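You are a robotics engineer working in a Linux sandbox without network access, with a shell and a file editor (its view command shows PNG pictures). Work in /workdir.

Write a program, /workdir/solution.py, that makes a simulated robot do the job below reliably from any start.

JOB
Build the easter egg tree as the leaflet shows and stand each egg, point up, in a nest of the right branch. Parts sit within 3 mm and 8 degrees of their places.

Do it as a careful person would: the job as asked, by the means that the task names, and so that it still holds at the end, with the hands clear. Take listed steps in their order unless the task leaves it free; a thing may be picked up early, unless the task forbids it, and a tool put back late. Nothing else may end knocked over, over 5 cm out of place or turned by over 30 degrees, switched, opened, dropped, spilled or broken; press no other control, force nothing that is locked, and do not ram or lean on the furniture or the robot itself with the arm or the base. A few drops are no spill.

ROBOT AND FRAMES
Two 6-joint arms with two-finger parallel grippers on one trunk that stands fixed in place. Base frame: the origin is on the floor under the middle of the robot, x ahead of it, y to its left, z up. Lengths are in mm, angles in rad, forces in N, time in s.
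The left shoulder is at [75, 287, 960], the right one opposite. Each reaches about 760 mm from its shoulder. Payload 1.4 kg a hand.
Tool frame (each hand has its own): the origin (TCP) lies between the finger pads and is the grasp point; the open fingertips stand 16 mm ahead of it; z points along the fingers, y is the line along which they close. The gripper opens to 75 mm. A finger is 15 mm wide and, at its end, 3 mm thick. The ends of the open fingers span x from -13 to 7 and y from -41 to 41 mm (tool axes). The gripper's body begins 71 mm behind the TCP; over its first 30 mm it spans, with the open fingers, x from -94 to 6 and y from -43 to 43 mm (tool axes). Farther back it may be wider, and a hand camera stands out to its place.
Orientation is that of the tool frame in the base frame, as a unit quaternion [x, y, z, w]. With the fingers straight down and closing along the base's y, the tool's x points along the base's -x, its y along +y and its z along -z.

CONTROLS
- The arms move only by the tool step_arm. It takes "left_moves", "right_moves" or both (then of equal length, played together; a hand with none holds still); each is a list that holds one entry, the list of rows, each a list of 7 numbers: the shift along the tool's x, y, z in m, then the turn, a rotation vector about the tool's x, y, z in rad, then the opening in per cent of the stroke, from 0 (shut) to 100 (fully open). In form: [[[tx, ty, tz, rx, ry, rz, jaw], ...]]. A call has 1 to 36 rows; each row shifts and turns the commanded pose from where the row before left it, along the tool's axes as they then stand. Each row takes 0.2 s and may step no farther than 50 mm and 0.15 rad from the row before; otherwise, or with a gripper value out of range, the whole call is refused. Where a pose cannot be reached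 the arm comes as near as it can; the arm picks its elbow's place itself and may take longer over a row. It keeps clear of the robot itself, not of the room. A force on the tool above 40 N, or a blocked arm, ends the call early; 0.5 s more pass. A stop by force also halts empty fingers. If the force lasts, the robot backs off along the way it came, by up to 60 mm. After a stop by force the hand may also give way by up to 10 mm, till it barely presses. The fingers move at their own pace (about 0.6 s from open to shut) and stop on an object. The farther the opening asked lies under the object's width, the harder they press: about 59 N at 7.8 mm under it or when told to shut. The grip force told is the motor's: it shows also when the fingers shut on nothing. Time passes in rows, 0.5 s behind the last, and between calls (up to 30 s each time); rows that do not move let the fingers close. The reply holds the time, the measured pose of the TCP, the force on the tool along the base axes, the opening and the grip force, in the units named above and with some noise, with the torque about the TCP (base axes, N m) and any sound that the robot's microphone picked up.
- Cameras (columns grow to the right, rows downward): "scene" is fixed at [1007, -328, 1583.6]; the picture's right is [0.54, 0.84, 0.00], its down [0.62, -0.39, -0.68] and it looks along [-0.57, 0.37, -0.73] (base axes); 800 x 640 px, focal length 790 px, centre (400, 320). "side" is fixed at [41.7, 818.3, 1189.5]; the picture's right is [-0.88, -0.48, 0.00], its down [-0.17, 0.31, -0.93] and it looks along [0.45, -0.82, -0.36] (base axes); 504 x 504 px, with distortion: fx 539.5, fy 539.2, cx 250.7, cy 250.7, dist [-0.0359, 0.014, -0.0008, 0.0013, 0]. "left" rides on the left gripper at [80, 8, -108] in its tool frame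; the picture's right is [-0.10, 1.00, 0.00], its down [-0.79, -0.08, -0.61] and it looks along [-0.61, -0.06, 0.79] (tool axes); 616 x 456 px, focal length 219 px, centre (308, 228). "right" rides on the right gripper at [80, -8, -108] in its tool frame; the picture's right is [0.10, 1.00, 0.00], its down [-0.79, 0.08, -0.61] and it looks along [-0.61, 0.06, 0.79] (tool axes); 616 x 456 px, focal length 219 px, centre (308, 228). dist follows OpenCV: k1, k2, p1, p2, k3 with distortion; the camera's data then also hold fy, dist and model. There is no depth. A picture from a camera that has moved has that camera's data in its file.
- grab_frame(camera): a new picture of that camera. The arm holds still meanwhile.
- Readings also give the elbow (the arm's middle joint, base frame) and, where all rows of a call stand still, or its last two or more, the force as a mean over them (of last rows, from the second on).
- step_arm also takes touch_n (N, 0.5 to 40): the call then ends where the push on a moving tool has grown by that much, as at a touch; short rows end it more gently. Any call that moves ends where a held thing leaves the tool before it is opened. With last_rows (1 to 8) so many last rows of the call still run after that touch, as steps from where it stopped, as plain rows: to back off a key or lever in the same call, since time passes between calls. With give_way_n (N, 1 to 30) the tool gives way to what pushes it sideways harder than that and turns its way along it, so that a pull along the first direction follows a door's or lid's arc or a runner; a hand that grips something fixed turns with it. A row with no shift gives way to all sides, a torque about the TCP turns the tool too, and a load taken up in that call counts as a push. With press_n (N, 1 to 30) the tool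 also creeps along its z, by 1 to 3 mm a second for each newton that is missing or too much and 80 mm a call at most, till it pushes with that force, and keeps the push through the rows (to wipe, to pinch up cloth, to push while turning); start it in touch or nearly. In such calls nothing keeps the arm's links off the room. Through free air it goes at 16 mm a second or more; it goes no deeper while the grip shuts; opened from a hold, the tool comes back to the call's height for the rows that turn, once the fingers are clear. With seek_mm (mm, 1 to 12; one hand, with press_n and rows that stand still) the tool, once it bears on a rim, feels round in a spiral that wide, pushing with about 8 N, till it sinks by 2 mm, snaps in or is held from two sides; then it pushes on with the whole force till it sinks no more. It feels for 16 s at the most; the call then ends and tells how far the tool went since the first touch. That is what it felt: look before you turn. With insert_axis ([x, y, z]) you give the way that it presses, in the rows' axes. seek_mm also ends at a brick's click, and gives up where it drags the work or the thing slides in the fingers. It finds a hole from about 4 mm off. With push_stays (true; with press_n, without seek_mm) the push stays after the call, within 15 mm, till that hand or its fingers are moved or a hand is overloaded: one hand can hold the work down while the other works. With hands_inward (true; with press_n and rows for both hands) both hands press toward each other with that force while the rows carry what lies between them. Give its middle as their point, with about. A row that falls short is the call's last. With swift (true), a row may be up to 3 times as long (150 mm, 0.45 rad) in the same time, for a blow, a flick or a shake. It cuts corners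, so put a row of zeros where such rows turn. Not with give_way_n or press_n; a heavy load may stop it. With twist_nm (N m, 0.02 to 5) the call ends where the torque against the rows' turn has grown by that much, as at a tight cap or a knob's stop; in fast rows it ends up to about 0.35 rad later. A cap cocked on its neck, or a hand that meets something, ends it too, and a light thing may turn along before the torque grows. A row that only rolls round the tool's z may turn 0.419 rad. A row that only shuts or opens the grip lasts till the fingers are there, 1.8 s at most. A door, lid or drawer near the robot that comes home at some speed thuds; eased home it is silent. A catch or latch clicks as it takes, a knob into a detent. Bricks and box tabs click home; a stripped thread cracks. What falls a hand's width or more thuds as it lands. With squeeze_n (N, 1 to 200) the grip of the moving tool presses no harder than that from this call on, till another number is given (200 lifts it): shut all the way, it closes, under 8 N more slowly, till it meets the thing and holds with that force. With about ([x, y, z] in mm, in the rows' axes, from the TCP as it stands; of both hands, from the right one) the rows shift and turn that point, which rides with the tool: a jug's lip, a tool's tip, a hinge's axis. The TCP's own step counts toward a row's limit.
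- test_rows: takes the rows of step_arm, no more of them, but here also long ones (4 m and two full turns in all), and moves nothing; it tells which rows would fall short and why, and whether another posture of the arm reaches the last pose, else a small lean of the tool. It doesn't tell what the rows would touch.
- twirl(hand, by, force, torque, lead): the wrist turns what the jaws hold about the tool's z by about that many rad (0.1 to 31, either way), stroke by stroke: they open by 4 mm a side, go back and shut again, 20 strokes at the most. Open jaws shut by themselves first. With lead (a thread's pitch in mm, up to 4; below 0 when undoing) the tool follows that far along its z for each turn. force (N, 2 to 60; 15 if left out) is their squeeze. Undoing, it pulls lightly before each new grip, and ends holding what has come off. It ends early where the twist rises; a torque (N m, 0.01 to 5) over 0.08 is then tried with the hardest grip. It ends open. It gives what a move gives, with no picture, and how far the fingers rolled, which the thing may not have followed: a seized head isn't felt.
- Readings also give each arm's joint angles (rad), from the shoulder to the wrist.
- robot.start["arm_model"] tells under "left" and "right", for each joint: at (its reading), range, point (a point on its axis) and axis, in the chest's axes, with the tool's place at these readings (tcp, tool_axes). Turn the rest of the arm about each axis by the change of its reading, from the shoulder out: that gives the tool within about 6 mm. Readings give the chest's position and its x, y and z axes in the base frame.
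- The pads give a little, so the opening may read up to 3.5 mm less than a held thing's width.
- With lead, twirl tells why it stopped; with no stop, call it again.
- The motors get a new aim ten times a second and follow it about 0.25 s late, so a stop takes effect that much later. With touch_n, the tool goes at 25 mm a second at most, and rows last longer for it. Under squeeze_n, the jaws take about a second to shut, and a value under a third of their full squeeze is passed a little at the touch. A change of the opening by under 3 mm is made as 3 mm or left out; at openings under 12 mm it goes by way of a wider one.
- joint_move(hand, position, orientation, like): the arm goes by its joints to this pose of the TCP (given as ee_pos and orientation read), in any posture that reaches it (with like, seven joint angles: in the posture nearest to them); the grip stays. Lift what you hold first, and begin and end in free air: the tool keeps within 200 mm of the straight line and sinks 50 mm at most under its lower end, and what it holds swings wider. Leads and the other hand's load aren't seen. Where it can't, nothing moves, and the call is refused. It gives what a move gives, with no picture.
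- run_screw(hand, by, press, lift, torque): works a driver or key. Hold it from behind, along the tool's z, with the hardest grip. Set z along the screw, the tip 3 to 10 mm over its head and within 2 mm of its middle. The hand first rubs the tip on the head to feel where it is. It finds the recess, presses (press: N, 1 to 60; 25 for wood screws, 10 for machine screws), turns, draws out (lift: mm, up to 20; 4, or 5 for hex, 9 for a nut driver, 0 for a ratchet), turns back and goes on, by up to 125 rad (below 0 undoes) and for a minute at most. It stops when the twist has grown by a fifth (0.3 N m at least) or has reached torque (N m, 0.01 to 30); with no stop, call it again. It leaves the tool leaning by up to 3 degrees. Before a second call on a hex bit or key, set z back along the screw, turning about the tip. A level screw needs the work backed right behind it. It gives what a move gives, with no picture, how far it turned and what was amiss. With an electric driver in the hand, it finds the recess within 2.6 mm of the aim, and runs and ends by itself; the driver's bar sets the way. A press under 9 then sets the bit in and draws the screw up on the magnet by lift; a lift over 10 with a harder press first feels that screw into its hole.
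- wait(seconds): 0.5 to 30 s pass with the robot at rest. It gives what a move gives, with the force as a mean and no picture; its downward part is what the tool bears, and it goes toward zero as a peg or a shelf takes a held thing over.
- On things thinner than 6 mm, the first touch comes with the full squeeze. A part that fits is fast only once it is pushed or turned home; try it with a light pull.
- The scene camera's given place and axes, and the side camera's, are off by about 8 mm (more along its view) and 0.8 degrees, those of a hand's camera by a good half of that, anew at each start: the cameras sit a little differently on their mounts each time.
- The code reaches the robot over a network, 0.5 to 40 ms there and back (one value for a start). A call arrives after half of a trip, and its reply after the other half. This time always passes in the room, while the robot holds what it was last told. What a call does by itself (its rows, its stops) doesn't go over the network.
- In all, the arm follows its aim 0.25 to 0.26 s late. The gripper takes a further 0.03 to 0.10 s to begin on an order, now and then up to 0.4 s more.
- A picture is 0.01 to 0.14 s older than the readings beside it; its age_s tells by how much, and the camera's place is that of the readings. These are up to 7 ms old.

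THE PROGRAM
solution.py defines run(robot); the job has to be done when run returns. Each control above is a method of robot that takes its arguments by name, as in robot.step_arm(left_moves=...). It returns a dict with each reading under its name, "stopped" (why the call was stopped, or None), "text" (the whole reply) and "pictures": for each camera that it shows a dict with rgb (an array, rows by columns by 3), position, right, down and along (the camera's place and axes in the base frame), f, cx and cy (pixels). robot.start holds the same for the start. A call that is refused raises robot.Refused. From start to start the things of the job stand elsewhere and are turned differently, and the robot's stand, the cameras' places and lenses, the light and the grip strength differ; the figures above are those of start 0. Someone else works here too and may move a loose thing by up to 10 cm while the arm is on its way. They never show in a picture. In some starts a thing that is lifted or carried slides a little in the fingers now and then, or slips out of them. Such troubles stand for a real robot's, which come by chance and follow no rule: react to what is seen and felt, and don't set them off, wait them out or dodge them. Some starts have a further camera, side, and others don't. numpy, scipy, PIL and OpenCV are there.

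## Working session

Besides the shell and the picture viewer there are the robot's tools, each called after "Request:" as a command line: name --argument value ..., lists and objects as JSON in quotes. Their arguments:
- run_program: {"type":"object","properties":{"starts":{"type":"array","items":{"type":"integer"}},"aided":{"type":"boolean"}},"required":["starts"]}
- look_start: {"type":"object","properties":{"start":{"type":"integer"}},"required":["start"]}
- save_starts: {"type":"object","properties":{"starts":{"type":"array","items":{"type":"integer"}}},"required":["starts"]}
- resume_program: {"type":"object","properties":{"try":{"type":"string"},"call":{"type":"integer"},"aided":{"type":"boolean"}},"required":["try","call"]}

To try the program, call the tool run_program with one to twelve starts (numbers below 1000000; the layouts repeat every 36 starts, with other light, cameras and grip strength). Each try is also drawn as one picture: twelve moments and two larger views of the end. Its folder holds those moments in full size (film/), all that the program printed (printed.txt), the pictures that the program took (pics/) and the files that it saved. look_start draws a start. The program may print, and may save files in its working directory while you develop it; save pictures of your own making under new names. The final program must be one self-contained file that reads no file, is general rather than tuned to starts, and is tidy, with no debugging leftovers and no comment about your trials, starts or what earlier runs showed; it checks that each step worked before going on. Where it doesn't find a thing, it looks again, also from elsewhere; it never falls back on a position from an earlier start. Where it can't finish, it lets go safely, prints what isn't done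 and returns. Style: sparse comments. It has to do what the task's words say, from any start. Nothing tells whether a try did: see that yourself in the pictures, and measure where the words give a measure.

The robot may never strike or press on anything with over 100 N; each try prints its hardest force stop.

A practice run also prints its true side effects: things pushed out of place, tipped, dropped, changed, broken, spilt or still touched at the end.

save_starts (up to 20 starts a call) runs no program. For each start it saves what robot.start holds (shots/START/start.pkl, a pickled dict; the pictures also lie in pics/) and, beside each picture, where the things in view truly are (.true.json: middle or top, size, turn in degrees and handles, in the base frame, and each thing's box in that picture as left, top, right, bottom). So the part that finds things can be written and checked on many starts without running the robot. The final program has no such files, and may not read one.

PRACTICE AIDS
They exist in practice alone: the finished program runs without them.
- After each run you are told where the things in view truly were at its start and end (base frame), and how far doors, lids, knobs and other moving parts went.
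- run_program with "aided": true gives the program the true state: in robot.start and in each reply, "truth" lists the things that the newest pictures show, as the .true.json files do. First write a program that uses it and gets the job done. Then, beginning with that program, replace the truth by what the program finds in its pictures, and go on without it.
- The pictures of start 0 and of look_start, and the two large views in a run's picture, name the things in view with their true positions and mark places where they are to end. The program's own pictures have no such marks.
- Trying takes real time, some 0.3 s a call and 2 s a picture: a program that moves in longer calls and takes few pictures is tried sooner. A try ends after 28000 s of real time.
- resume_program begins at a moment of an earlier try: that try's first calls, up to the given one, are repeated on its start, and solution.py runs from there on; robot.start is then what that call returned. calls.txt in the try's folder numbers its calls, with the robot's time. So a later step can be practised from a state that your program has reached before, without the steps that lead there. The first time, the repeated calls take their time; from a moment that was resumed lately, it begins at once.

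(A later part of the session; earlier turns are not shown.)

```bash
cd /workdir; sed -n 284,545p src/f_job.py
```

```text
                self.examine(middle(lead), lambda ray: abs(ray @ across) ** 2, 0.8 - 0.13 * min(repeats))
            elif set(kinds) & set(self.missing()):
                if len(tour) % 4 == 2 and not overlooked:
                    overlooked = True
                    self.overlook()
                    self.search(np.inf)
                    continue
                (axis, (x, y)), overlooked = tour.pop(0), False
                self.examine(apply(self.board.T, (x, y, 20)), lambda ray: abs(ray[axis]) + 0.2)
            else:
                break
        self.leads = []

    # Moving

    def load(self, arm):
        hand = hand_balls(round(max(arm.opening, arm.jaw)))
        return np.r_[hand, part_balls(arm.held.kind, inv(arm.hand.T) @ arm.held.T)] if arm.held else hand

    def obstacles(self, but):
        return [self.board, self.table, self.leaflet, self.platform] + [part for part in self.parts if part is not but]

    def room(self, arm, more=np.zeros((0, 4))):
        """What is in the arm's way: while a part is missing, that is the whole layer that it may lie in."""
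        other = arm.mate
        balls = np.r_[other.balls(other.q, self.load(other)), more] + (0, 0, 0, 12)
        return Room(self.obstacles(arm.held) + [self.layer] * bool(self.missing()), balls)

    def way(self, arm, goal):
        """A free way to a posture; the other arm is parked if it bars it."""
        if goal is None:
            raise Mishap(f'the {arm.name} arm cannot reach')
        other, hand = arm.mate, self.load(arm)
        barred = apart(self.room(arm).balls, arm.balls(goal, hand)).min() < 15
        way = None if barred else route(arm, goal, self.room(arm), hand, 200)
        if way is None and other is self.steadier:
            way = route(arm, goal, self.room(arm), hand, 1000)
        if way is None and abs(other.q - other.park).max() > 0.1:
            self.relieve()
            aside = route(other, other.park, self.room(other), self.load(other), 1500)
            if aside:
                other.follow(aside)
        way = way or route(arm, goal, self.room(arm), hand, 1500)
        if way is None:
            raise Mishap(f'no free way for the {arm.name} arm')
        return way

    def travel(self, arm, T):
        """Take the tool to T; where the arm is unsure of its place, look before the last stretch."""
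        way = self.way(arm, arm.joints(T, 0, SPARE))
        far = [i for i, q in enumerate(way) if np.linalg.norm((arm.tool(q) - T)[:3, 3]) > 55]
        if far and arm.unsure(way[-1]) > 3:
            arm.follow(way[:far[-1] + 1])
            self.look([arm])
            way = self.way(arm, arm.joints(T, 0, SPARE))
        arm.follow(way)
        if arm.adrift:
            arm.restart()

    def watch(self, arm, target, worth=None, keep_off=np.zeros((0, 4))):
        """Bring the arm's camera to a place with a clear view of the target."""
        room, hand, other, tries = self.room(arm, keep_off), self.load(arm), arm.mate, 0
        points = target + np.array(box((-12, 12), (-12, 12), (-10, 14)))
        for q in vantages(arm, target, worth):
            if room.gap(arm.balls(q, hand)) < 22:
                continue
            fingers = Thing('hand', arm.tool(q), np.ones(6))
            fingers.solids, eye = arm.hand.solids, (fingers.T @ arm.mount)[:3, 3]
            depth = cast(self.parts + [self.platform, other.hand, fingers], eye, unit(points - eye))[0]
            if (depth < np.linalg.norm(points - eye, axis=1) - 45).sum() > 1:
                continue
            way, tries = route(arm, q, self.room(arm), hand, 150), tries + 1
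            if way:
                arm.follow(way)
            if way or tries == 4:
                return bool(way)
        return False

    # Choosing holds

    def best_move(self, kind, start, site, arms, ways, picking, placing):
        """The easiest hold that takes a part from the pose `start` to the site, in one of so many turns, and its pose there."""
        best, goals = SimpleNamespace(cost=np.inf), [site.at(way) for way in range(0, site.ways, site.ways // ways)]
        for arm, family in product(arms, grasps(kind, start, ways)):
            roughness = 0 if not family[0].rough else 3 if site.base.kind not in PEGS else ROUGH if kind in REACH else np.inf
            tools = [goal @ family[0].T for goal in goals]
            costs = [placing(arm, tool, family[0].width + SLACK, site.lift) for tool in tools]
            for (gape, extra), grasp in product(((18, 0), (10, 9)), family):
                cost, opening = min(costs) + extra + roughness, min(grasp.width + gape, STROKE)
                if cost < best.cost and (cost := cost + picking(arm, start @ grasp.T, opening, HOVER)) < best.cost:
                    best = SimpleNamespace(cost=cost, arm=arm, grasp=grasp, opening=opening, site=site,
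                                           end=tools[np.argmin(costs)] @ inv(grasp.T))
        return best

    def nests(self, branches, eggs):
        """The nests of these branches that hold none of these eggs."""
        sites = [Site(branch, pose((side * REACH[branch.kind], 0, NEST_FLOOR)), NEST_TOP - NEST_FLOOR, 72, [branch])
                 for branch in self.tree if branch.kind in branches for side in (-1, 1)]
        return [site for site in sites if not any(site.near(egg) for egg in eggs if egg.kind in EGGS)]

    def stands(self, part, lying, near):
        """Free places to put a part down and take a new hold, the nearest first."""
        rest, yaws = np.eye(4), (0, 90) if part.kind in REACH else range(0, 360, 45) if part.kind == 'bird' else (0,)
        if lying:
            rest, yaws = upright((0, 0, 0), -np.arctan2(part.T[1, 2], part.T[0, 2])) @ pose(R=part.T[:3, :3]), range(0, 360, 45)
            points = apply(rest, skin(part.kind)[0])
            rest = shifted(rest, -np.r_[points.mean(0)[:2], points[:, 2].min()])
        places = [(p, 0) for p in product((-120, -75, -30, 40, 105), range(-330, 331, 55), [0])
                  if np.linalg.norm(apply(self.board.T, p) - self.tree[0].T[:3, 3]) > 165 * (len(self.stack) > 1)]
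        places += [(p, 8) for p in self.rings] * (part.kind in EGGS and not lying)
        room, found, berth = Room([thing for thing in self.parts if thing is not part]), [], 40 if part.kind == 'bird' else 14
        for (p, depth), yaw in product(sorted(places, key=lambda p: np.linalg.norm(apply(self.board.T, p[0]) - near) - 99 * p[1]), yaws):
            local = upright(p, yaw * DEG) @ rest
            points = part_balls(part.kind, local)[:, :3]
            ringed = not depth and self.rings and cdist(self.rings, points).min() < 35
            if (abs(points[:, :2]) < (145, 365)).all() and not ringed and room.gap(part_balls(part.kind, self.board.T @ local), 50) > berth:
                ways = 1 if lying or part.kind == 'bird' else 2 if part.kind in REACH else 24
                found.append(Site(self.board, local, depth, ways, []))
        return found

    def rater(self, part, supports):
        balls = [arm.balls(arm.q, self.load(arm)) + (0, 0, 0, 15) for arm in self.arms if arm is self.steadier]
        return Rater(self.obstacles(part), [self.board, self.table, *supports], np.reshape(balls, (-1, 4)))

    def plan(self, part, site, finishers):
        """The next move of a part toward its site, where one of these arms is to put it: straight there, or to a better hold."""
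        @cache
        def rater(*supports):
            return self.rater(part, supports)

        def move(start, supports, goal):
            for ways in sorted({min(goal.ways, 24), goal.ways}):
                best = self.best_move(part.kind, start, goal, finishers if goal is site else self.free_arms, ways,
                                      rater(*supports), rater(*goal.supports))
                if best.cost < 6:
                    break
            return best

        def via(best, stands, enough, onward):
            for i, stand in enumerate(stands):
                if best.cost < enough + 12 * i / len(stands):
                    break
                first = move(part.T, under, stand)
                if first.cost + 3 < best.cost and not (stand.near(part) and np.trace(stand.offset(part)) > 3.8):
                    first.cost += 3 + onward(first.end, stand.supports)
                    best = min(best, first, key=lambda option: option.cost)
            return best

        under, halfway, lying = part.chain()[1:3], (part.T[:3, 3] + site.base.T[:3, 3]) / 2, lean(part.T) > 0.8
        stands = self.stands(part, False, halfway)
        best = via(move(part.T, under, site), stands, 7, lambda T, on: min(move(T, on, site).cost, 12 if lying else np.inf))
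        if lying and best.cost > 24:
            best = via(best, self.stands(part, True, halfway), 24, lambda T, on: 15 + min(move(T, on, goal).cost for goal in stands[:40:5]))
        return best

    # Handling

    def helpers(self, arm, tool, target):
        """The other arm, if its camera can look across this one's at the target while this one goes to the pose `tool`."""
        other, across = arm.mate, unit((target - arm.eye.T[:3, 3]) * (1, 1, 0))
        there = arm.balls(arm.joints(tool, 0, np.inf), self.load(arm))
        return [other] * (other is self.steadier or self.watch(other, target, lambda ray: np.linalg.norm(np.cross(ray, across)), there))

    def confirm(self, arms, part, least, first):
        """Look at a part that is about to be taken: someone may have moved it."""
        share = self.look(arms)[part]
        hidden = self.views and self.seen[part][0] < 15
        if self.views and not hidden and part.kind in EGGS and (first or share < 0.7):
            share = self.check_egg(part)
        elif self.views and not hidden and part.kind in REACH and share < least + 0.1:
            self.seen[part] = self.seen[part][0], (share := fit_widely(self.views, self.things, part, np.eye(3), (2, 2, 4, 3, 3, 3)).share)
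        if not part.parent and not hidden and (share < least or share < least + 0.15 and likeness(self.views, self.things, part).wrong > 0.25):
            self.forget(part)
        self.review()
        if part not in self.parts:
            raise Mishap(f'the {part.kind} is not where it was')

    def pick(self, part, move, site, least):
        arm, grasp, start = move.arm, move.grasp, part.T
        planned, lying, arm.jaw = start @ grasp.T, lean(start) > 0.8, move.opening
        self.travel(arm, shifted(planned, UP * HOVER))
        eye = (planned @ arm.mount)[:3, 3]
        blind = eye[2] < planned[2, 3] - 10 or blocked(Room(self.obstacles(part)), planned, eye)
        arms = [arm] + (self.helpers(arm, planned, middle(part)) if blind else [])
        part.loosen((3, 3, 0, 0, 0, 0 if part.kind in EGGS and not lying else 5))
        for attempt in range(5):
            self.confirm(arms, part, least - 0.1 * bool(attempt), not attempt)
            if part.kind == 'trunk piece' and not attempt:
                fit_spin(self.views, self.things, part)
            if site.holds(part):
                raise Mishap(f'the {part.kind} is in its place after all')
            grasp = min((other for family in grasps(part.kind, part.T, move.site.ways) for other in family),
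                        key=lambda other: np.linalg.norm((part.T @ other.T - planned)[:3] * (1, 1, 1, 0.005)))
            goal = part.T @ grasp.T
            change, off = twist(inv(planned) @ goal), (goal - arm.hand.T)[:3, 3]
            if np.linalg.norm(change[3:]) > 30 * DEG or not np.isfinite(self.easiest_way(arm, part, move.site, grasp.T, grasp.width)[0]):
                raise Mishap(f'the {part.kind} is turned otherwise than it seemed')
            if abs(off @ arm.hand.T[:3, 1]) < 2 and abs(off[2]) < 1.8 and np.linalg.norm(off) < 3:
                break
            if attempt:
                arm.hit(goal, UP * 8)
                continue
            if np.linalg.norm(off[:2]) > 6:
                arm.line(shifted(goal, -UP * off[2]))
            arm.line(goal)
        arm.shut(20 if part.kind in EGGS else 40)
        if not -4.5 < arm.opening - grasp.width < 3:
            arm.open(move.opening)
            self.forget(part)
            raise Mishap(f'no hold on the {part.kind}')
        if part.kind in EGGS and not lying and not part.parent and self.ringed(part):
            self.rings = [ring for ring in self.rings if np.linalg.norm(ring - self.footing(part)) > 20] + [self.footing(part)]
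        # The pads bring the part to the middle between them.
        tool, point = arm.hand.T, apply(part.T, grasp.point)
        part.put(shifted(part.T, -tool[:3, 1] * apply(inv(tool), point)[1]), (1, 1, 0.4, 1.5, 1.5, 3 * (part.kind not in EGGS) + 0.1))
        arm.held = part
        self.look(arms)
        part.put(part.T, (0.3, 0.3, 0.3, 1, 1, 2), arm.eye)
        arm.rise(HOVER)

    def tool_for(self, arm, T):
        return T @ inv(arm.held.T) @ arm.hand.T

    def track(self, arms, slide):
        """Look, allowing for the held part having slid by about `slide` mm, and try wider if it does not fit."""
        arm, part = arms[0], arms[0].held
        hold = part.local
        part.loosen(np.array([1, 1, 1.5, 1.7, 1.7, 1.7]) * slide)
        share = self.look(arms)[part]
        if not self.views:
            return
        poor = 0.45 if part.kind == 'bird' else 0.6
        if share < poor + 0.15:
            share = fit_slid(self.views, self.things, part, arm.hand.T[:3, 2]).share
        painted = part.kind in EGGS and fit_paint(self.views, self.things, part)
        if painted and slant(painted.T, part.T) > 5 * DEG:
            keep_best(part, [painted])
        if share < poor and not painted and fit_widely(self.views, self.things, part, arm.hand.T[:3, :3], (5, 0.5, 6, 2, 12, 2)).wrong > 0.35:
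            part.local = hold
            raise Mishap(f'the {part.kind} is not in the fingers as it was')
        if slide <= 1 and np.linalg.norm(twist(inv(hold) @ part.local)[3:]) > 13 * DEG:
            raise Mishap(f'the {part.kind} has turned in the fingers')

    def entry_miss(self, arm, tip):
        """How far beside the tip the shoulder alone would bring the held part's socket; its height; the shoulder's way."""
        mouth = arm.held.T[:3, 3]
        arc = np.cross(arm.before[:3, :3] @ turn(2, arm.q[0])[:, 1], mouth - apply(arm.foot, links(arm.q)[0]))
        height = mouth[2] - tip[2, 3]
        return abs((mouth - arc * height / arc[2] - tip[:3, 3]) @ tip[:3, :2]).max(), height, arc / arc[2], -arc[2]

    def enter(self, arms, site, way):
        """Line the held part's socket up with the peg and lower it over the tip, trying round about if it stands on it."""
        arm = arms[0]
        arm.line(self.tool_for(arm, site.at(way, site.depth + 10)))
        self.track(arms, 0.3)
        for x, y, yaw in [(0, 0, 0), (0, 0, 0), (0.9, 0.9, 3), (-0.9, -0.9, -3), (0.9, -0.9, -3), (-0.9, 0.9, 3)]:
            def tip():
                return site.at(way, site.depth) @ upright((x, y, 0), yaw * DEG)

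            for attempt in range(14):
                arm.hit(self.tool_for(arm, shifted(tip(), 3.5 * self.entry_miss(arm, tip())[2])), UP * 9)
                if self.entry_miss(arm, tip())[0] < 0.7 + 0.04 * attempt or attempt % 5 == 4:
```

```bash
cd /workdir; cat src/a_geom.py src/d_arm.py
```

```text
from collections import Counter
from functools import cache
from itertools import product, takewhile
from types import SimpleNamespace

import cv2
import numpy as np
from scipy import ndimage
from scipy.linalg import block_diag
from scipy.spatial import ConvexHull
from scipy.spatial.distance import cdist
from scipy.spatial.transform import Rotation

DEG = np.pi / 180
UP = np.array([0.0, 0.0, 1.0])


# ---------------------------------------------------------------- poses

def turn(axis, angle):
    c, s = np.cos(angle), np.sin(angle)
    i, j = (axis + 1) % 3, (axis + 2) % 3
    R = np.eye(3)
    R[i, i] = R[j, j] = c
    R[j, i], R[i, j] = s, -s
    return R


def pose(p=(0, 0, 0), R=np.eye(3)):
    T = np.eye(4)
    T[:3, :3], T[:3, 3] = R, p
    return T


def upright(p, yaw=0.0):
    return pose(p, turn(2, yaw))


def inv(T):
    return pose(-T[:3, :3].T @ T[:3, 3], T[:3, :3].T)


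def apply(T, points):
    return np.asarray(points) @ T[:3, :3].T + T[:3, 3]


def rotvec(R):
    return Rotation.from_matrix(R).as_rotvec()


def screw(d):
    return pose(d[:3], Rotation.from_rotvec(d[3:]).as_matrix())


def twist(T):
    return np.r_[T[:3, 3], rotvec(T[:3, :3])]


def shifted(T, d):
    return pose(T[:3, 3] + d, T[:3, :3])


def lean(T):
    return np.arccos(np.clip(T[2, 2], -1, 1))


def slant(A, B):
    return lean(inv(A) @ B)


def heading(T):
    return np.arctan2(T[1, 0] - T[0, 1], T[0, 0] + T[1, 1])


def wrap(angle, period=2 * np.pi):
    return (angle + period / 2) % period - period / 2


def unit(v):
    return v / np.maximum(np.linalg.norm(v, axis=-1, keepdims=True), 1e-9)


def skew(v):
    return np.array([[0, -v[2], v[1]], [v[2], 0, -v[0]], [-v[1], v[0], 0]])


# ---------------------------------------------------------------- arms

class Mishap(Exception):
    """A step did not go as it should."""


UPPER, FORE, WRIST, BEND, TCP = 264.0, 252.24, 74.0, 0.24017, np.array([44.0, 0.0, 166.3])
LOWEST = np.array([-2.3, -1.45, 0.44, -1.47, -1.47, -1.97])
HIGHEST = np.array([2.3, 1.97, 2.95, 1.47, 1.47, 1.97])
PLAY = np.array([3.0, 1.0, 0.7, 0.8, 2.0, 1.3]) / 1000
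LAG = np.array([(-7, -28, -22, -19, -13, -13), (6, 22, 16, 16, 11, 12)]) / 1000
# How far off the joints' zeros, their sag, the pose of the arm's foot and that of the camera's mount may be.
DOUBT = np.diag(np.r_[0.018, 0.025, 0.025, 0.055, 0.05, 0.055, [0.014] * 6, np.repeat([11, 0.012, 3.5, 0.008], 3)] ** 2)
STROKE, SPARE = 75.0, 0.055


def links(q):
    """The middles of the shoulder, the elbow and both wrist joints, from the arm's foot."""
    pitch = np.cumsum(q[1:4]) - (0, BEND, 0)
    out = 20 + np.r_[0, np.cumsum((UPPER, FORE, WRIST) * np.sin(pitch))]
    return np.c_[out * np.cos(q[0]), out * np.sin(q[0]), np.r_[0, np.cumsum((UPPER, FORE, WRIST) * np.cos(pitch))]]


def forward(q):
    R = turn(2, q[0]) @ turn(1, q[1] + q[2] + q[3]) @ turn(0, q[4]) @ turn(2, q[5])
    return pose(links(q)[3] + R @ TCP, R)


def inverse(T):
    wrist = T[:3, 3] - T[:3, :3] @ TCP
    swing = np.arctan2(wrist[1], wrist[0])
    M = turn(2, swing).T @ T[:3, :3]
    pitch = np.arctan2(M[0, 2], M[2, 2]) % (2 * np.pi)
    out, up = np.hypot(wrist[0], wrist[1]) - 20 - WRIST * np.sin(pitch), wrist[2] - WRIST * np.cos(pitch)
    bend = np.arccos(np.clip((out ** 2 + up ** 2 - UPPER ** 2 - FORE ** 2) / (2 * UPPER * FORE), -1, 1))
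    lift = np.arctan2(out, up) - np.arctan2(FORE * np.sin(bend), UPPER + FORE * np.cos(bend))
    return np.array([swing, lift, bend + BEND, pitch - lift - bend - BEND,
                     -np.arcsin(np.clip(M[1, 2], -1, 1)), np.arctan2(M[1, 0], M[1, 1])])


def load(q):
    """Roughly, the weight's lever on each joint."""
    levers = 0.62 * np.sin(np.cumsum(q[1:4]))
    return np.r_[0, np.cumsum(levers[::-1])[::-1], 0.4 * np.sin(q[4]) * np.cos(q[1:4].sum()), 0]


def slopes(f, x):
    """How the pose f(x) moves, in its own axes, with each element of x."""
    back = inv(f(x))
    return np.array([twist(back @ f(x + d)) for d in 1e-5 * np.eye(len(x))]).T / 1e-5


@cache
def hand_balls(opening):
    """Balls (x, y, z, radius) that fill out the hand, in the tool's axes."""
    z = np.array([15.5, 9, 1, -8, -18, -28, -38, -49, -60])
    backs, thicks = np.interp(-z, (-16, 11, 37, 60), (-7, -26, -47, -92)), np.interp(-z, (-16, 11, 37, 60), (3, 7, 17, 24))
    balls = [(x, side * (opening / 2 + y), c, np.interp(-c, (0, 60), (0, 4)))
             for c, back, thick in zip(z, backs, thicks) for x in np.linspace(back, 6.5, int((6.5 - back) / 11) + 2)
             for side in (-1, 1) for y in (0, thick)]
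    balls += [(x, y, -79, 10) for x in np.linspace(-86, -2, 7) for y in np.linspace(-35, 35, 6)]
    balls += [(-44, 0, c, 32) for c in (-105, -125, -145, -170)] + [(-82, 0, -98, 17)]
    return np.array(balls + [(x, 0, -120, 13) for x in range(-5, 75, 15)] + [(86, y, -116, 17) for y in (-7, 7)])


class Arm:
    """One arm: its readings, a running estimate of how they differ from the truth, and its moves."""

    def __init__(self, robot, name):
        self.robot, self.name, self.sign = robot, name, 1 if name == 'right' else -1
        self.foot = pose((60, -300 * self.sign, 960))
        self.read(robot.start)
        self.command, self.adrift, self.jaw, self.side, self.held, self.mate = self.told, False, STROKE, np.zeros(6), None, None
        picture = robot.start['pictures'].get(name) or robot.grab_frame(camera=name)['pictures'][name]
        self.mount = inv(self.told) @ camera(picture)
        self.lag, self.bias, self.doubt = LAG.copy(), np.zeros(24), DOUBT.copy()
        self.eye, self.tone, self.forearm = Body(np.eye(4)), None, Thing('forearm', np.eye(4), np.ones(6))
        self.hand = Thing('hand', inv(self.mount), (4, 4, 4, 0.3, 0.3, 0.3), self.eye)
        self.predict()
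        self.home = self.joints(pose((340, -250 * self.sign, 970), downward(0, 5 * DEG)))
        self.park = self.joints(pose((280, -460 * self.sign, 970), downward(-0.5 * self.sign, 0)))

    def read(self, reply):
        self.reply, self.opening = reply, reply[self.name + '_grip_width']
        j = reply[self.name + '_joint angles']
        self.told = pose(reply[self.name + '_ee_pos'], Rotation.from_quat(reply[self.name + '_orientation']).as_matrix())
        # The joint angles are told more coarsely than the tool's pose.
        q, scale = np.array([j[0], j[1], j[3], j[4], j[5] - np.pi / 2, j[6]]), np.repeat([10, 1400], 3)
        q[[0, 4, 5]] *= self.sign
        J, off = slopes(forward, q) * scale[:, None], twist(inv(self.foot @ forward(q)) @ self.told) * scale
        self.q = q + np.linalg.solve(J.T @ J + np.eye(6) * 1e6, J.T @ off)

    def snap(self):
        self.predict()
        return View(self.robot.grab_frame(camera=self.name)['pictures'][self.name], self.eye)

    def eye_at(self, q, side, bias):
        true = q + bias[:6] + bias[6:12] * load(q) - PLAY * side
        return self.foot @ screw(bias[12:18]) @ forward(true) @ self.mount @ screw(bias[18:])

    def predict(self):
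        self.eye.local = self.expected = self.eye_at(self.q, self.side, self.bias)
        self.H = slopes(lambda bias: self.eye_at(self.q, self.side, bias), self.bias)
        self.eye.cov = self.spread = self.H @ self.doubt @ self.H.T + np.diag(np.repeat([0.1, 3e-4], 3) ** 2)
        self.before = self.foot @ screw(self.bias[12:18])
        self.after = self.mount @ screw(self.bias[18:]) @ self.hand.local
        self.hand.solids = hand_shape(self.opening)
        self.forearm.local = self.foot @ pose(links(self.q)[1], turn(2, self.q[0]) @ turn(1, self.q[1] + self.q[2] - BEND))

    def allow(self):
        """Raise the doubt until it covers the camera's pose as first fitted; further fits keep to what was expected."""
        seen = self.eye.local
        off = twist(inv(self.expected) @ seen)
        for share in 0.002 * 2.0 ** np.arange(10):
            if off @ np.linalg.solve(self.spread, off) < 30:
                break
            self.doubt = self.doubt + share * DOUBT
            self.predict()
        self.eye.local, self.eye.rest, self.eye.cov = seen, self.expected, self.spread

    def learn(self):
        """Take the camera's pose as fitted to a picture into the estimate."""
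        seen, cov = self.eye.local, self.eye.cov
        gain = self.doubt @ self.H.T @ np.linalg.inv(self.spread)
        for _ in range(2):
            self.bias = self.bias + gain @ twist(inv(self.eye_at(self.q, self.side, self.bias)) @ seen)
        self.doubt = self.doubt - gain @ (self.spread - cov) @ gain.T
        self.predict()

    def tool(self, q, side=0):
        return self.before @ forward(q + self.bias[:6] + self.bias[6:12] * load(q) - PLAY * side) @ self.after

    def unsure(self, q):
        """By how many mm the tool may lie beside where it is expected at q."""
        J = slopes(lambda bias: self.eye_at(q, 0, bias) @ self.hand.local, self.bias)[:3]
        return np.sqrt(np.trace(J @ self.doubt @ J.T))

    def joints(self, T, side=0, spare=0):
        """The readings at which the tool is truly at T, or None if they lie over `spare` beyond the ranges in use."""
        q = inverse(inv(self.before) @ T @ inv(self.after)) - self.bias[:6] + PLAY * side
        q = q - self.bias[6:12] * load(q)
        return q if (q > LOWEST - spare).all() and (q < HIGHEST + spare).all() and q[2] + self.bias[2] > 0.3 else None

    def balls(self, q, hand):
        """Balls that fill out the arm at q, with the given ones in its hand."""
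        joints = apply(self.foot, links(q))
        motor = joints[3] - turn(2, q[0]) @ turn(1, q[1:4].sum()) @ (62, 0, 0)
        limbs = np.concatenate([np.linspace(a, b, n) for a, b, n in zip(joints, joints[1:], (5, 7, 2))] + [[motor]])[2:]
        return np.r_[np.c_[apply(self.tool(q), hand[:, :3]), hand[:, 3]], np.c_[limbs, np.full(len(limbs), 42)]]

    def aim(self, q):
        return self.foot @ forward(np.clip(q, LOWEST - SPARE, HIGHEST + SPARE))

    def send(self, aims, rest, **options):
        """Command the joint angles one after the other, then hold still for `rest` rows."""
        rows, jaw = [], float(np.clip(self.jaw / STROKE * 100, 0, 100))
        for goal in map(self.aim, aims):
            whole = twist(inv(self.command) @ goal)
            for left in range(int(max(np.linalg.norm(whole[:3]) / 48, np.linalg.norm(whole[3:]) / 0.145)) + 1, 0, -1):
                d = twist(inv(self.command) @ goal) / left
                self.command = self.command @ screw(d)
                rows.append([*map(float, d[:3] / 1000), *map(float, d[3:]), jaw])
        rows += [[0, 0, 0, 0, 0, 0, jaw]] * rest
        start = self.q
        for i in range(0, len(rows), 36):
            reply = self.robot.step_arm(**{self.name + '_moves': [rows[i:i + 36]]}, **options)
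            trouble = reply['stopped'] or next((key for key in reply if 'out of reach' in key), None)
            self.read(reply)
            self.mate.read(reply)
            if reply['stopped']:
                self.mate.command = self.mate.told
            if trouble:
                self.restart()
                break
            if self.held and self.opening < 8:
                trouble = f'the {self.held.kind} is lost'
                break
        self.doubt[:6, :6] += np.eye(6) * (0.004 ** 2 * np.linalg.norm(self.q - start) + 0.0003 ** 2)
        self.predict()
        if trouble:
            raise Mishap(f'the {self.name} arm stopped: {trouble}')

    def restart(self):
        """After a stop, make the commanded pose a known one again."""
        self.command, self.adrift = self.aim(inverse(inv(self.foot) @ shifted(self.told, UP * 3))), False
        try:
            self.robot.joint_move(hand=self.name, position=self.command[:3, 3].tolist(), like=list(self.reply[self.name + '_joint angles']),
                                  orientation=Rotation.from_matrix(self.command[:3, :3]).as_quat().tolist())
        except self.robot.Refused:
            self.command, self.adrift = self.told, True
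        self.read(self.robot.wait(seconds=0.5))
        self.predict()

    def friction(self, q):
        """By how much each joint trails its command at q, going down and going up its range."""
        return self.lag * (1 + 0.6 * (abs(load(q)) - (0, 1, 0.68, 0.2, 0.1, 0)))

    def follow(self, route, pace=42, free=True):
        """Go through the joint angles of the route, at `pace` mm a row, commanding ahead by the joints' friction.

        The commands end in the middle of the friction, where no joint creeps on. A free move shows the friction.
        """
        aims, q, run = [], self.q, np.zeros(6)
        for goal in route:
            d = twist(inv(forward(q)) @ forward(goal))
            count = int(max(np.linalg.norm(d[:3]) / pace, np.linalg.norm(d[3:]) / 0.12, abs(goal - q).max() / 0.15)) + 1
            step = (goal - q) / count
            for _ in range(count):
                q, run = q + step, np.where(step * run > 0, run + step, step)
                self.side = np.clip(self.side + step / 0.003, -1, 1)
                aims.append(q + ([1 - self.side, 1 + self.side] * self.friction(q)).mean(0))
        self.send(aims + [aims[-1], aims[-1], q + self.friction(q).mean(0)], 0)
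        for i in np.flatnonzero(free & (abs(run) > 0.009)):
            self.lag[int(run[i] > 0), i] += 0.4 * np.clip(q[i] - self.q[i], -0.01, 0.01)
        self.lag = LAG * np.clip(self.lag / LAG, 0.15, 1.8)

    def line(self, T, pace=14):
        """Take the tool straight to T."""
        start = self.hand.T
        d = twist(inv(start) @ T)
        count = int(np.linalg.norm(d[:3]) / 25) + 1
        route = [self.joints(start @ screw(d * (k + 1) / count), 0, SPARE) for k in range(count)]
        if route[-1] is None:
            raise Mishap(f'the {self.name} arm cannot reach')
        self.follow([q for q in route if q is not None], pace, free=False)

    def rise(self, height):
        """Lift the tool as far toward this height as the arm reaches, leaning it a little if that helps."""
        start = self.hand.T
        goals = [shifted(start, UP * up) @ pose(R=turn(1, tilt * DEG)) for up in np.linspace(height, 0, 5) for tilt in (0, -3, 3, -6, 6)]
        self.line(next((T for T in goals if self.joints(T, 0, SPARE / 2) is not None), start))

    def run_up(self, away):
        """A small step in all joints, enough to free each from its friction, that moves the tool about by `away`."""
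        J = self.hand.T[:3, :3] @ slopes(self.tool, self.q)[:3]
        least, plain = np.array([9, 20, 16, 16, 15, 15]) / 1000, np.linalg.pinv(J) @ away
        steps = [signs * np.maximum(least, signs * plain) for signs in map(np.array, product((-1, 1), repeat=6))]
        return min((step for step in steps if step[1] < 0), key=lambda step: np.linalg.norm(J @ step - away))

    def hit(self, T, away):
        """Back off and come to T, so that every joint ends moving and lands alike each time."""
        back = self.run_up(away)
        q = self.joints(T, -np.sign(back), SPARE)
        if q is None:
            raise Mishap(f'the {self.name} arm cannot reach')
        self.follow([q + back, q + back, q + back / 2, q], 40)

    def dip(self, angle):
        """Lower the arm by the shoulder alone; friction holds the other joints where they are."""
        easy, shoulder = self.q + self.friction(self.q).mean(0), np.eye(6)[1]
        lead, self.side[1] = np.ptp(self.friction(self.q)[:, 1]) / 2, 1
        self.send([easy + shoulder * (lead + angle * k / 3) for k in (1, 2, 3, 3, 3)] + [easy + shoulder * angle], 0)

    def shut(self, force):
        self.jaw = 0
        self.send([], 3, squeeze_n=force)

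    def open(self, opening):
        """Stop leaning on what is held, then let go."""
        self.send([self.q + self.friction(self.q).mean(0)], 0)
        self.jaw = opening
        self.send([], 1)
```

```bash
cd /workdir; cat src/e_plan.py; cat dev/c4.py
```

```text
# ---------------------------------------------------------------- planning

CEILING, LEVERS = 1040, np.array([450, 450, 330, 220, 160, 90])
FINGER = np.array([(6.5, 16), (-7, 16), (-26, -11)])


def downward(swing, tilt):
    """The fingers pointing down, then tilted about their closing line (below 0: the camera goes low) and swung round."""
    return turn(2, swing) @ np.diag([-1.0, 1, -1]) @ turn(1, tilt)


def apart(a, b):
    return cdist(a[:, :3], b[:, :3]) - a[:, 3:] - b[:, 3]


class Room:
    """What is in the way: the solids of some things, and some balls."""

    def __init__(self, things, balls=np.zeros((0, 4))):
        placed = [(thing.T, solid) for thing in things for solid in thing.solids]
        self.bounds = np.array([[*apply(T, solid.centre), solid.radius] for T, solid in placed]).reshape(-1, 4)
        self.planes, self.balls = [solid.planes @ inv(T) for T, solid in placed], balls

    def gap(self, balls, least=25.0):
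        near = apart(self.bounds, balls) < least
        for i in np.flatnonzero(near.any(1)):
            some, planes = balls[near[i]], self.planes[i]
            least = min(least, ((some[:, :3] @ planes[:, :3].T + planes[:, 3]).max(1) - some[:, 3]).min())
        return apart(self.balls, balls).min(initial=least)


def fixture(points, parent, stuff='grip'):
    thing = Thing('fixture', np.eye(4), np.ones(6))
    thing.parent, thing.solids = parent, [Solid(points, stuff, UNSEEN)]
    return thing


def part_balls(kind, T):
    return np.c_[apply(T, skin(kind)[0][::2]), np.ones(len(skin(kind)[0][::2]))]


def grasps(kind, T, ways):
    """Ways to hold a part that rests at T, in families that come to the same where it may be set down in `ways` turns.

    A hold gives the tool's pose in the part's axes and the point and width between the pads; a rough one is less sure.
    """
    lying, families = lean(T) > 0.8, {}
    swings, tilts = np.arange(0, 360, 360 / max(ways, 24)), range(-90, 36, 10 if ways < 30 else 5)
    if lying:
        swings = np.arctan2(T[2, 1], T[2, 0]) / DEG + np.array([0, 180, -15, 15, 165, 195])
        tilts = [sign * tilt for sign in (-1, 1) for tilt in (35, 42, 48, 55, 62, 75, 90, 105, 120)]

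    def hold(point, clear, width, swings=swings, tilts=tilts, rough=False, axes=np.eye(3)):
        """The point between the pads, the height that the fingertips stay above, the width and how the hand may be turned."""
        return point, clear, width, swings, tilts, rough, axes

    if kind in REACH:
        holds = [hold((0, 0, 7), 2.5, 24.6, (0, 180), range(-60, 31, 5))]
        holds += [hold((x, 0, 9), 2.5, 45.8, (0, 30, 150, 180, 210, 330), (-20, -35, -45, -55), True) for x in (-REACH[kind], REACH[kind])]
    elif kind == 'bird':
        holds = [hold((0, 0, 50.5), 0, 58, (90, 270), rough=True) if lying else hold((0, 0, 37), 27, 14.8, (0, 180))]
    elif kind == 'trunk piece' and lying:
        along = T[:3, :3].T @ turn(2, np.arctan2(T[1, 2], T[0, 2]))
        holds = [hold((0, 0, 21), 6, 27), hold((0, 0, 31), 0, 62, (90, 270), (15, 0, -20, -40), True, along)]
    else:
        holds = [hold((0, 0, 24), 6, 27) if kind == 'trunk piece' else hold((0, 0, 24.5), 14.5, 42)]
    bottom = apply(T, np.concatenate([solid.points for solid in SHAPES[kind]]))[:, 2].min()
    for point, clear, width, swings, tilts, rough, axes in holds:
        for swing, tilt in product(swings, tilts):
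            R, depth = axes @ downward(swing * DEG, tilt * DEG), 3
            for M, spare in ((T[:3, :3] @ R, apply(T, point)[2] - bottom - 2.5), (R, point[2] - clear)):
                if M[2, 2] < -0.45:
                    depth = max(depth, ((-FINGER @ M[2, ::2]).max() + abs(M[2, 1]) * (width / 2 + 12) - spare) / -M[2, 2])
            grasp = SimpleNamespace(T=pose(point - R[:, 2] * min(depth, 14), R), point=point, width=width, rough=rough)
            turns = (swing + 0.01) * ways // 360
            families.setdefault(rounded(upright((0, 0, 0), -turns * 2 * np.pi / ways) @ grasp.T), []).append(grasp)
    return list(families.values())


def rounded(T):
    return (np.rint(T[:3] * [50, 50, 50, 2] + 0.01) + 0.0).tobytes()


def blocked(room, T, eye):
    """Whether something stands between the eye and the fingers at T."""
    return room.gap(np.c_[np.linspace(eye, T[:3, 3], 9)[1:-2], np.full(6, 4)], 0) < 0


def strain(q):
    """A cost for postures near the ends of the joints' ranges, and for a stretched arm."""
    if q is None:
        return np.inf
    left = np.minimum(q - LOWEST, HIGHEST - q)
    return ((60 * np.maximum(0.2 - left, 0) ** 2 + 250 * np.maximum(-left, 0)).sum()
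            + 40 * max(load(q)[1] - 1.45, 0) ** 2 + 120 * max(0.7 - q[2], 0) ** 2 + 4 * max(1.1 - q[2], 0) ** 2)


class Rater:
    """Rates the tool's poses at a place and straight above it, by the arm's posture and the room round the hand."""

    def __init__(self, things, supports, balls):
        self.room, self.floor, self.known = Room([thing for thing in things if thing not in supports], balls), Room(supports), {}

    def __call__(self, arm, T, opening, lift, least=0):
        key = arm, opening, lift, rounded(T)
            self.known[key] = self.rate(arm, T, hand_balls(opening), lift, least)

    def rate(self, arm, T, hand, lift, least):
        postures, cost = [arm.joints(shifted(T, UP * up), 0, 0.035 - least / 300) for up in (0, lift)], 0
        if postures[0] is None or postures[1] is None:
            return np.inf
        for q in (*postures, np.mean(postures, 0)):
            balls = arm.balls(q, hand)
            gap = min(self.room.gap(balls, 14), self.floor.gap(balls[balls[:, 3] > 5], 14))
            sunk = -self.floor.gap(balls, 0)
            if gap < least or sunk > 1 - least / 2:
                return np.inf
            cost = max(cost, strain(q) + ((14 - gap) / 4) ** 2 + 6 * max(3 - gap, 0) + 15 * sunk + q[4] ** 2 / 2)
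        over = arm.joints(shifted(T, UP * (lift + 40)))
        roofed = over is not None and self.room.gap(arm.balls(over, hand), 8) < 8
        return cost + 5 * roofed + 3 * blocked(self.room, T, (T @ arm.mount)[:3, 3]) + (T[2, 0] + 0.2) ** 2 * 2 + max(q[0] * arm.sign, 0)


def route(arm, goal, room, hand, effort):
    """Joint angles, one a row, that take the arm to the goal well clear of the room but for both ends; or None."""
    rng, ends = np.random.default_rng(0), [(balls, room.gap(balls)) for balls in (arm.balls(q, hand) for q in (arm.q, goal))]
    front = np.flatnonzero(hand[:, 3] < 2)

    def free(q):
        balls = arm.balls(q, hand)
        margin = min([20] + [gap - 1 + 0.15 * max(np.linalg.norm((balls - end)[front], axis=1).max() - 35, 0) for end, gap in ends])
        return balls[0, 2] < CEILING and room.gap(balls, margin) >= margin

    def between(a, b, step):
        return np.linspace(a, b, int(np.linalg.norm(arm.balls(a, hand) - arm.balls(b, hand), axis=1).max() / step) + 2)[1:]

    def grow(tree, aim):
        """Lengthen the tree's nearest path toward the aim as far as it is free."""
        path = min(tree, key=lambda path: np.linalg.norm((path[-1] - aim) * LEVERS))
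        way = list(takewhile(free, between(path[-1], aim, 8)))
        if way:
            tree.append(path + way[-1:])
        return way and way[-1]

    trees, aim = ([[arm.q]], [[goal]]), goal
    for turn_no in range(effort):
        near, far = trees[turn_no % 2], trees[1 - turn_no % 2]
        reached = [] if aim is None else grow(near, aim)
        if len(reached) and np.array_equal(grow(far, reached), reached):
            break
        if rng.random() < 0.6:
            step = rng.normal(size=3) * rng.choice([10, 40]) + UP * rng.choice([20, 70])
            aim = arm.joints(shifted(arm.tool(far[rng.integers(len(far))][-1]), step))
        else:
            aim = np.clip(rng.dirichlet([1, 1, 1]) @ [arm.q, goal, arm.home] + rng.normal(size=6) * 0.3, LOWEST, HIGHEST)
    else:
        return None
    corners = trees[0][-1] + trees[1][-1][::-1]
    marks, q, rows = [q for a, b in zip(corners, corners[1:]) for q in between(a, b, 30)], arm.q, []
    while marks:
        k = next((k for k in range(len(marks) - 1, 0, -1) if all(map(free, between(q, marks[k], 8)[::-1]))), 0)
        spent = 0
        for q in between(q, marks[k], 4):
            spent += 4 / np.clip(1.6 * room.gap(arm.balls(q, hand)), 8, 40)
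            if spent >= 0.9:
                rows, spent = rows + [q], 0
        marks, rows = marks[k + 1:], rows + [q]
    return rows


def vantages(arm, target, worth):
    """Postures with the target in the camera's view, the best first: near, and with a line of sight of high worth."""
    found = []
    for bearing, out, up, aside, tilt in product(range(0, 360, 30), (70, 120, 180, 260), (40, 90, 150), (0, -35, 35, -70, 70), (0, -20, -40)):
        T = pose(target + turn(2, bearing * DEG) @ (-out, 0, up), downward((bearing + aside) * DEG, tilt * DEG))
        camera = T @ arm.mount
        x, y, z = apply(inv(camera), target)
        if abs(x) < 0.95 * z and -0.7 * z < y < 0.45 * z and T[2, 3] < 1030:
            q, ray = arm.joints(T), target - camera[:3, 3]
            if strain(q) < 1:
                found.append(((worth(unit(ray)) if worth else 1) * 200 / max(np.linalg.norm(ray), 190) - 0.06 * np.linalg.norm(q - arm.q), q))
    return [q for _, q in sorted(found, key=lambda pair: -pair[0])]
# dips: success against true relative yaw
exec(open('/workdir/dev/u1.py').read().split("if __name__")[0])
import re,glob
rows=[]
for r in sorted(glob.glob('/workdir/runs/%s_*'%sys.argv[1])):
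    run=r.split('/')[-1]
    try: SN,TR=load(run)
    except Exception: continue
    L=open(r+'/log.txt').read().split('\n');k=None;pend=None
    for i,l in enumerate(L):
        m=re.search(r'look#(\d+)',l)
        if m: k=int(m.group(1))
        if ' dip ' in l:
            nxt=next(x for x in L[i+1:] if ' dip ' in x or 'PUT' in x or '>>' in x)
            ok='PUT' in nxt
            st=SN[k]['after'];W=worlds(st);B=st['bodies'];tr=(TR.get(st['pic']) or [])+(TR.get(st['pic']-1) or [])
            h=next((x['held'] for x in st['arms'] if x['held'] is not None),None)
            if h is None: continue
            t=true_of(tr,B[h][0],bbc(B[h][0],W[h]));own=[j for j in st['tree'] if B[j][0] in('trunk piece','foot')][-1]
            o=true_of(tr,B[own][0],bbc(B[own][0],W[own]))
            if not t or not o: continue
            miss=[x for x in L[i-3:i] if 'miss' in x][-1]
            rows.append((B[h][0].split()[-1]+'/'+B[own][0].split()[0],abs(wrap((t['yaw']-o['yaw'])*DEG,np.pi/2))/DEG,t['tilt'],ok,float(miss.split('miss')[1].split()[0])))
for kind in sorted({r[0] for r in rows}):
    R=[r for r in rows if r[0]==kind]
    print(kind,' '.join('%d-%d: %d/%d'%(a,b,sum(r[3] for r in R if a-.5<=r[1]<b+.5),sum(1 for r in R if a-.5<=r[1]<b+.5)) for a,b in((0,1),(2,3),(4,5),(6,7),(8,10),(11,45))))
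```

```bash
cd /workdir; export OMP_NUM_THREADS=1; sed -i "s/nxt=next(x for x in L\[i+1:\] if ' dip ' in x or 'PUT' in x or '>>' in x)/nxt=next((x for x in L[i+1:] if ' dip ' in x or 'PUT' in x or '>>' in x),'')/" dev/c4.py; time python3 dev/c4.py '01[3-7]' 2>&1 | tail
```

```text
bird/trunk 0-1: 16/17 2-3: 14/14 4-5: 1/4 6-7: 0/1 8-10: 0/0 11-45: 0/0
branch/trunk 0-1: 65/103 2-3: 38/47 4-5: 2/2 6-7: 0/0 8-10: 0/1 11-45: 1/12
piece/foot 0-1: 17/24 2-3: 18/23 4-5: 2/15 6-7: 2/11 8-10: 0/4 11-45: 0/24
piece/trunk 0-1: 37/44 2-3: 22/32 4-5: 12/19 6-7: 0/4 8-10: 0/4 11-45: 0/2
real	0m4.508s
user	0m4.090s
sys	0m0.289s
```

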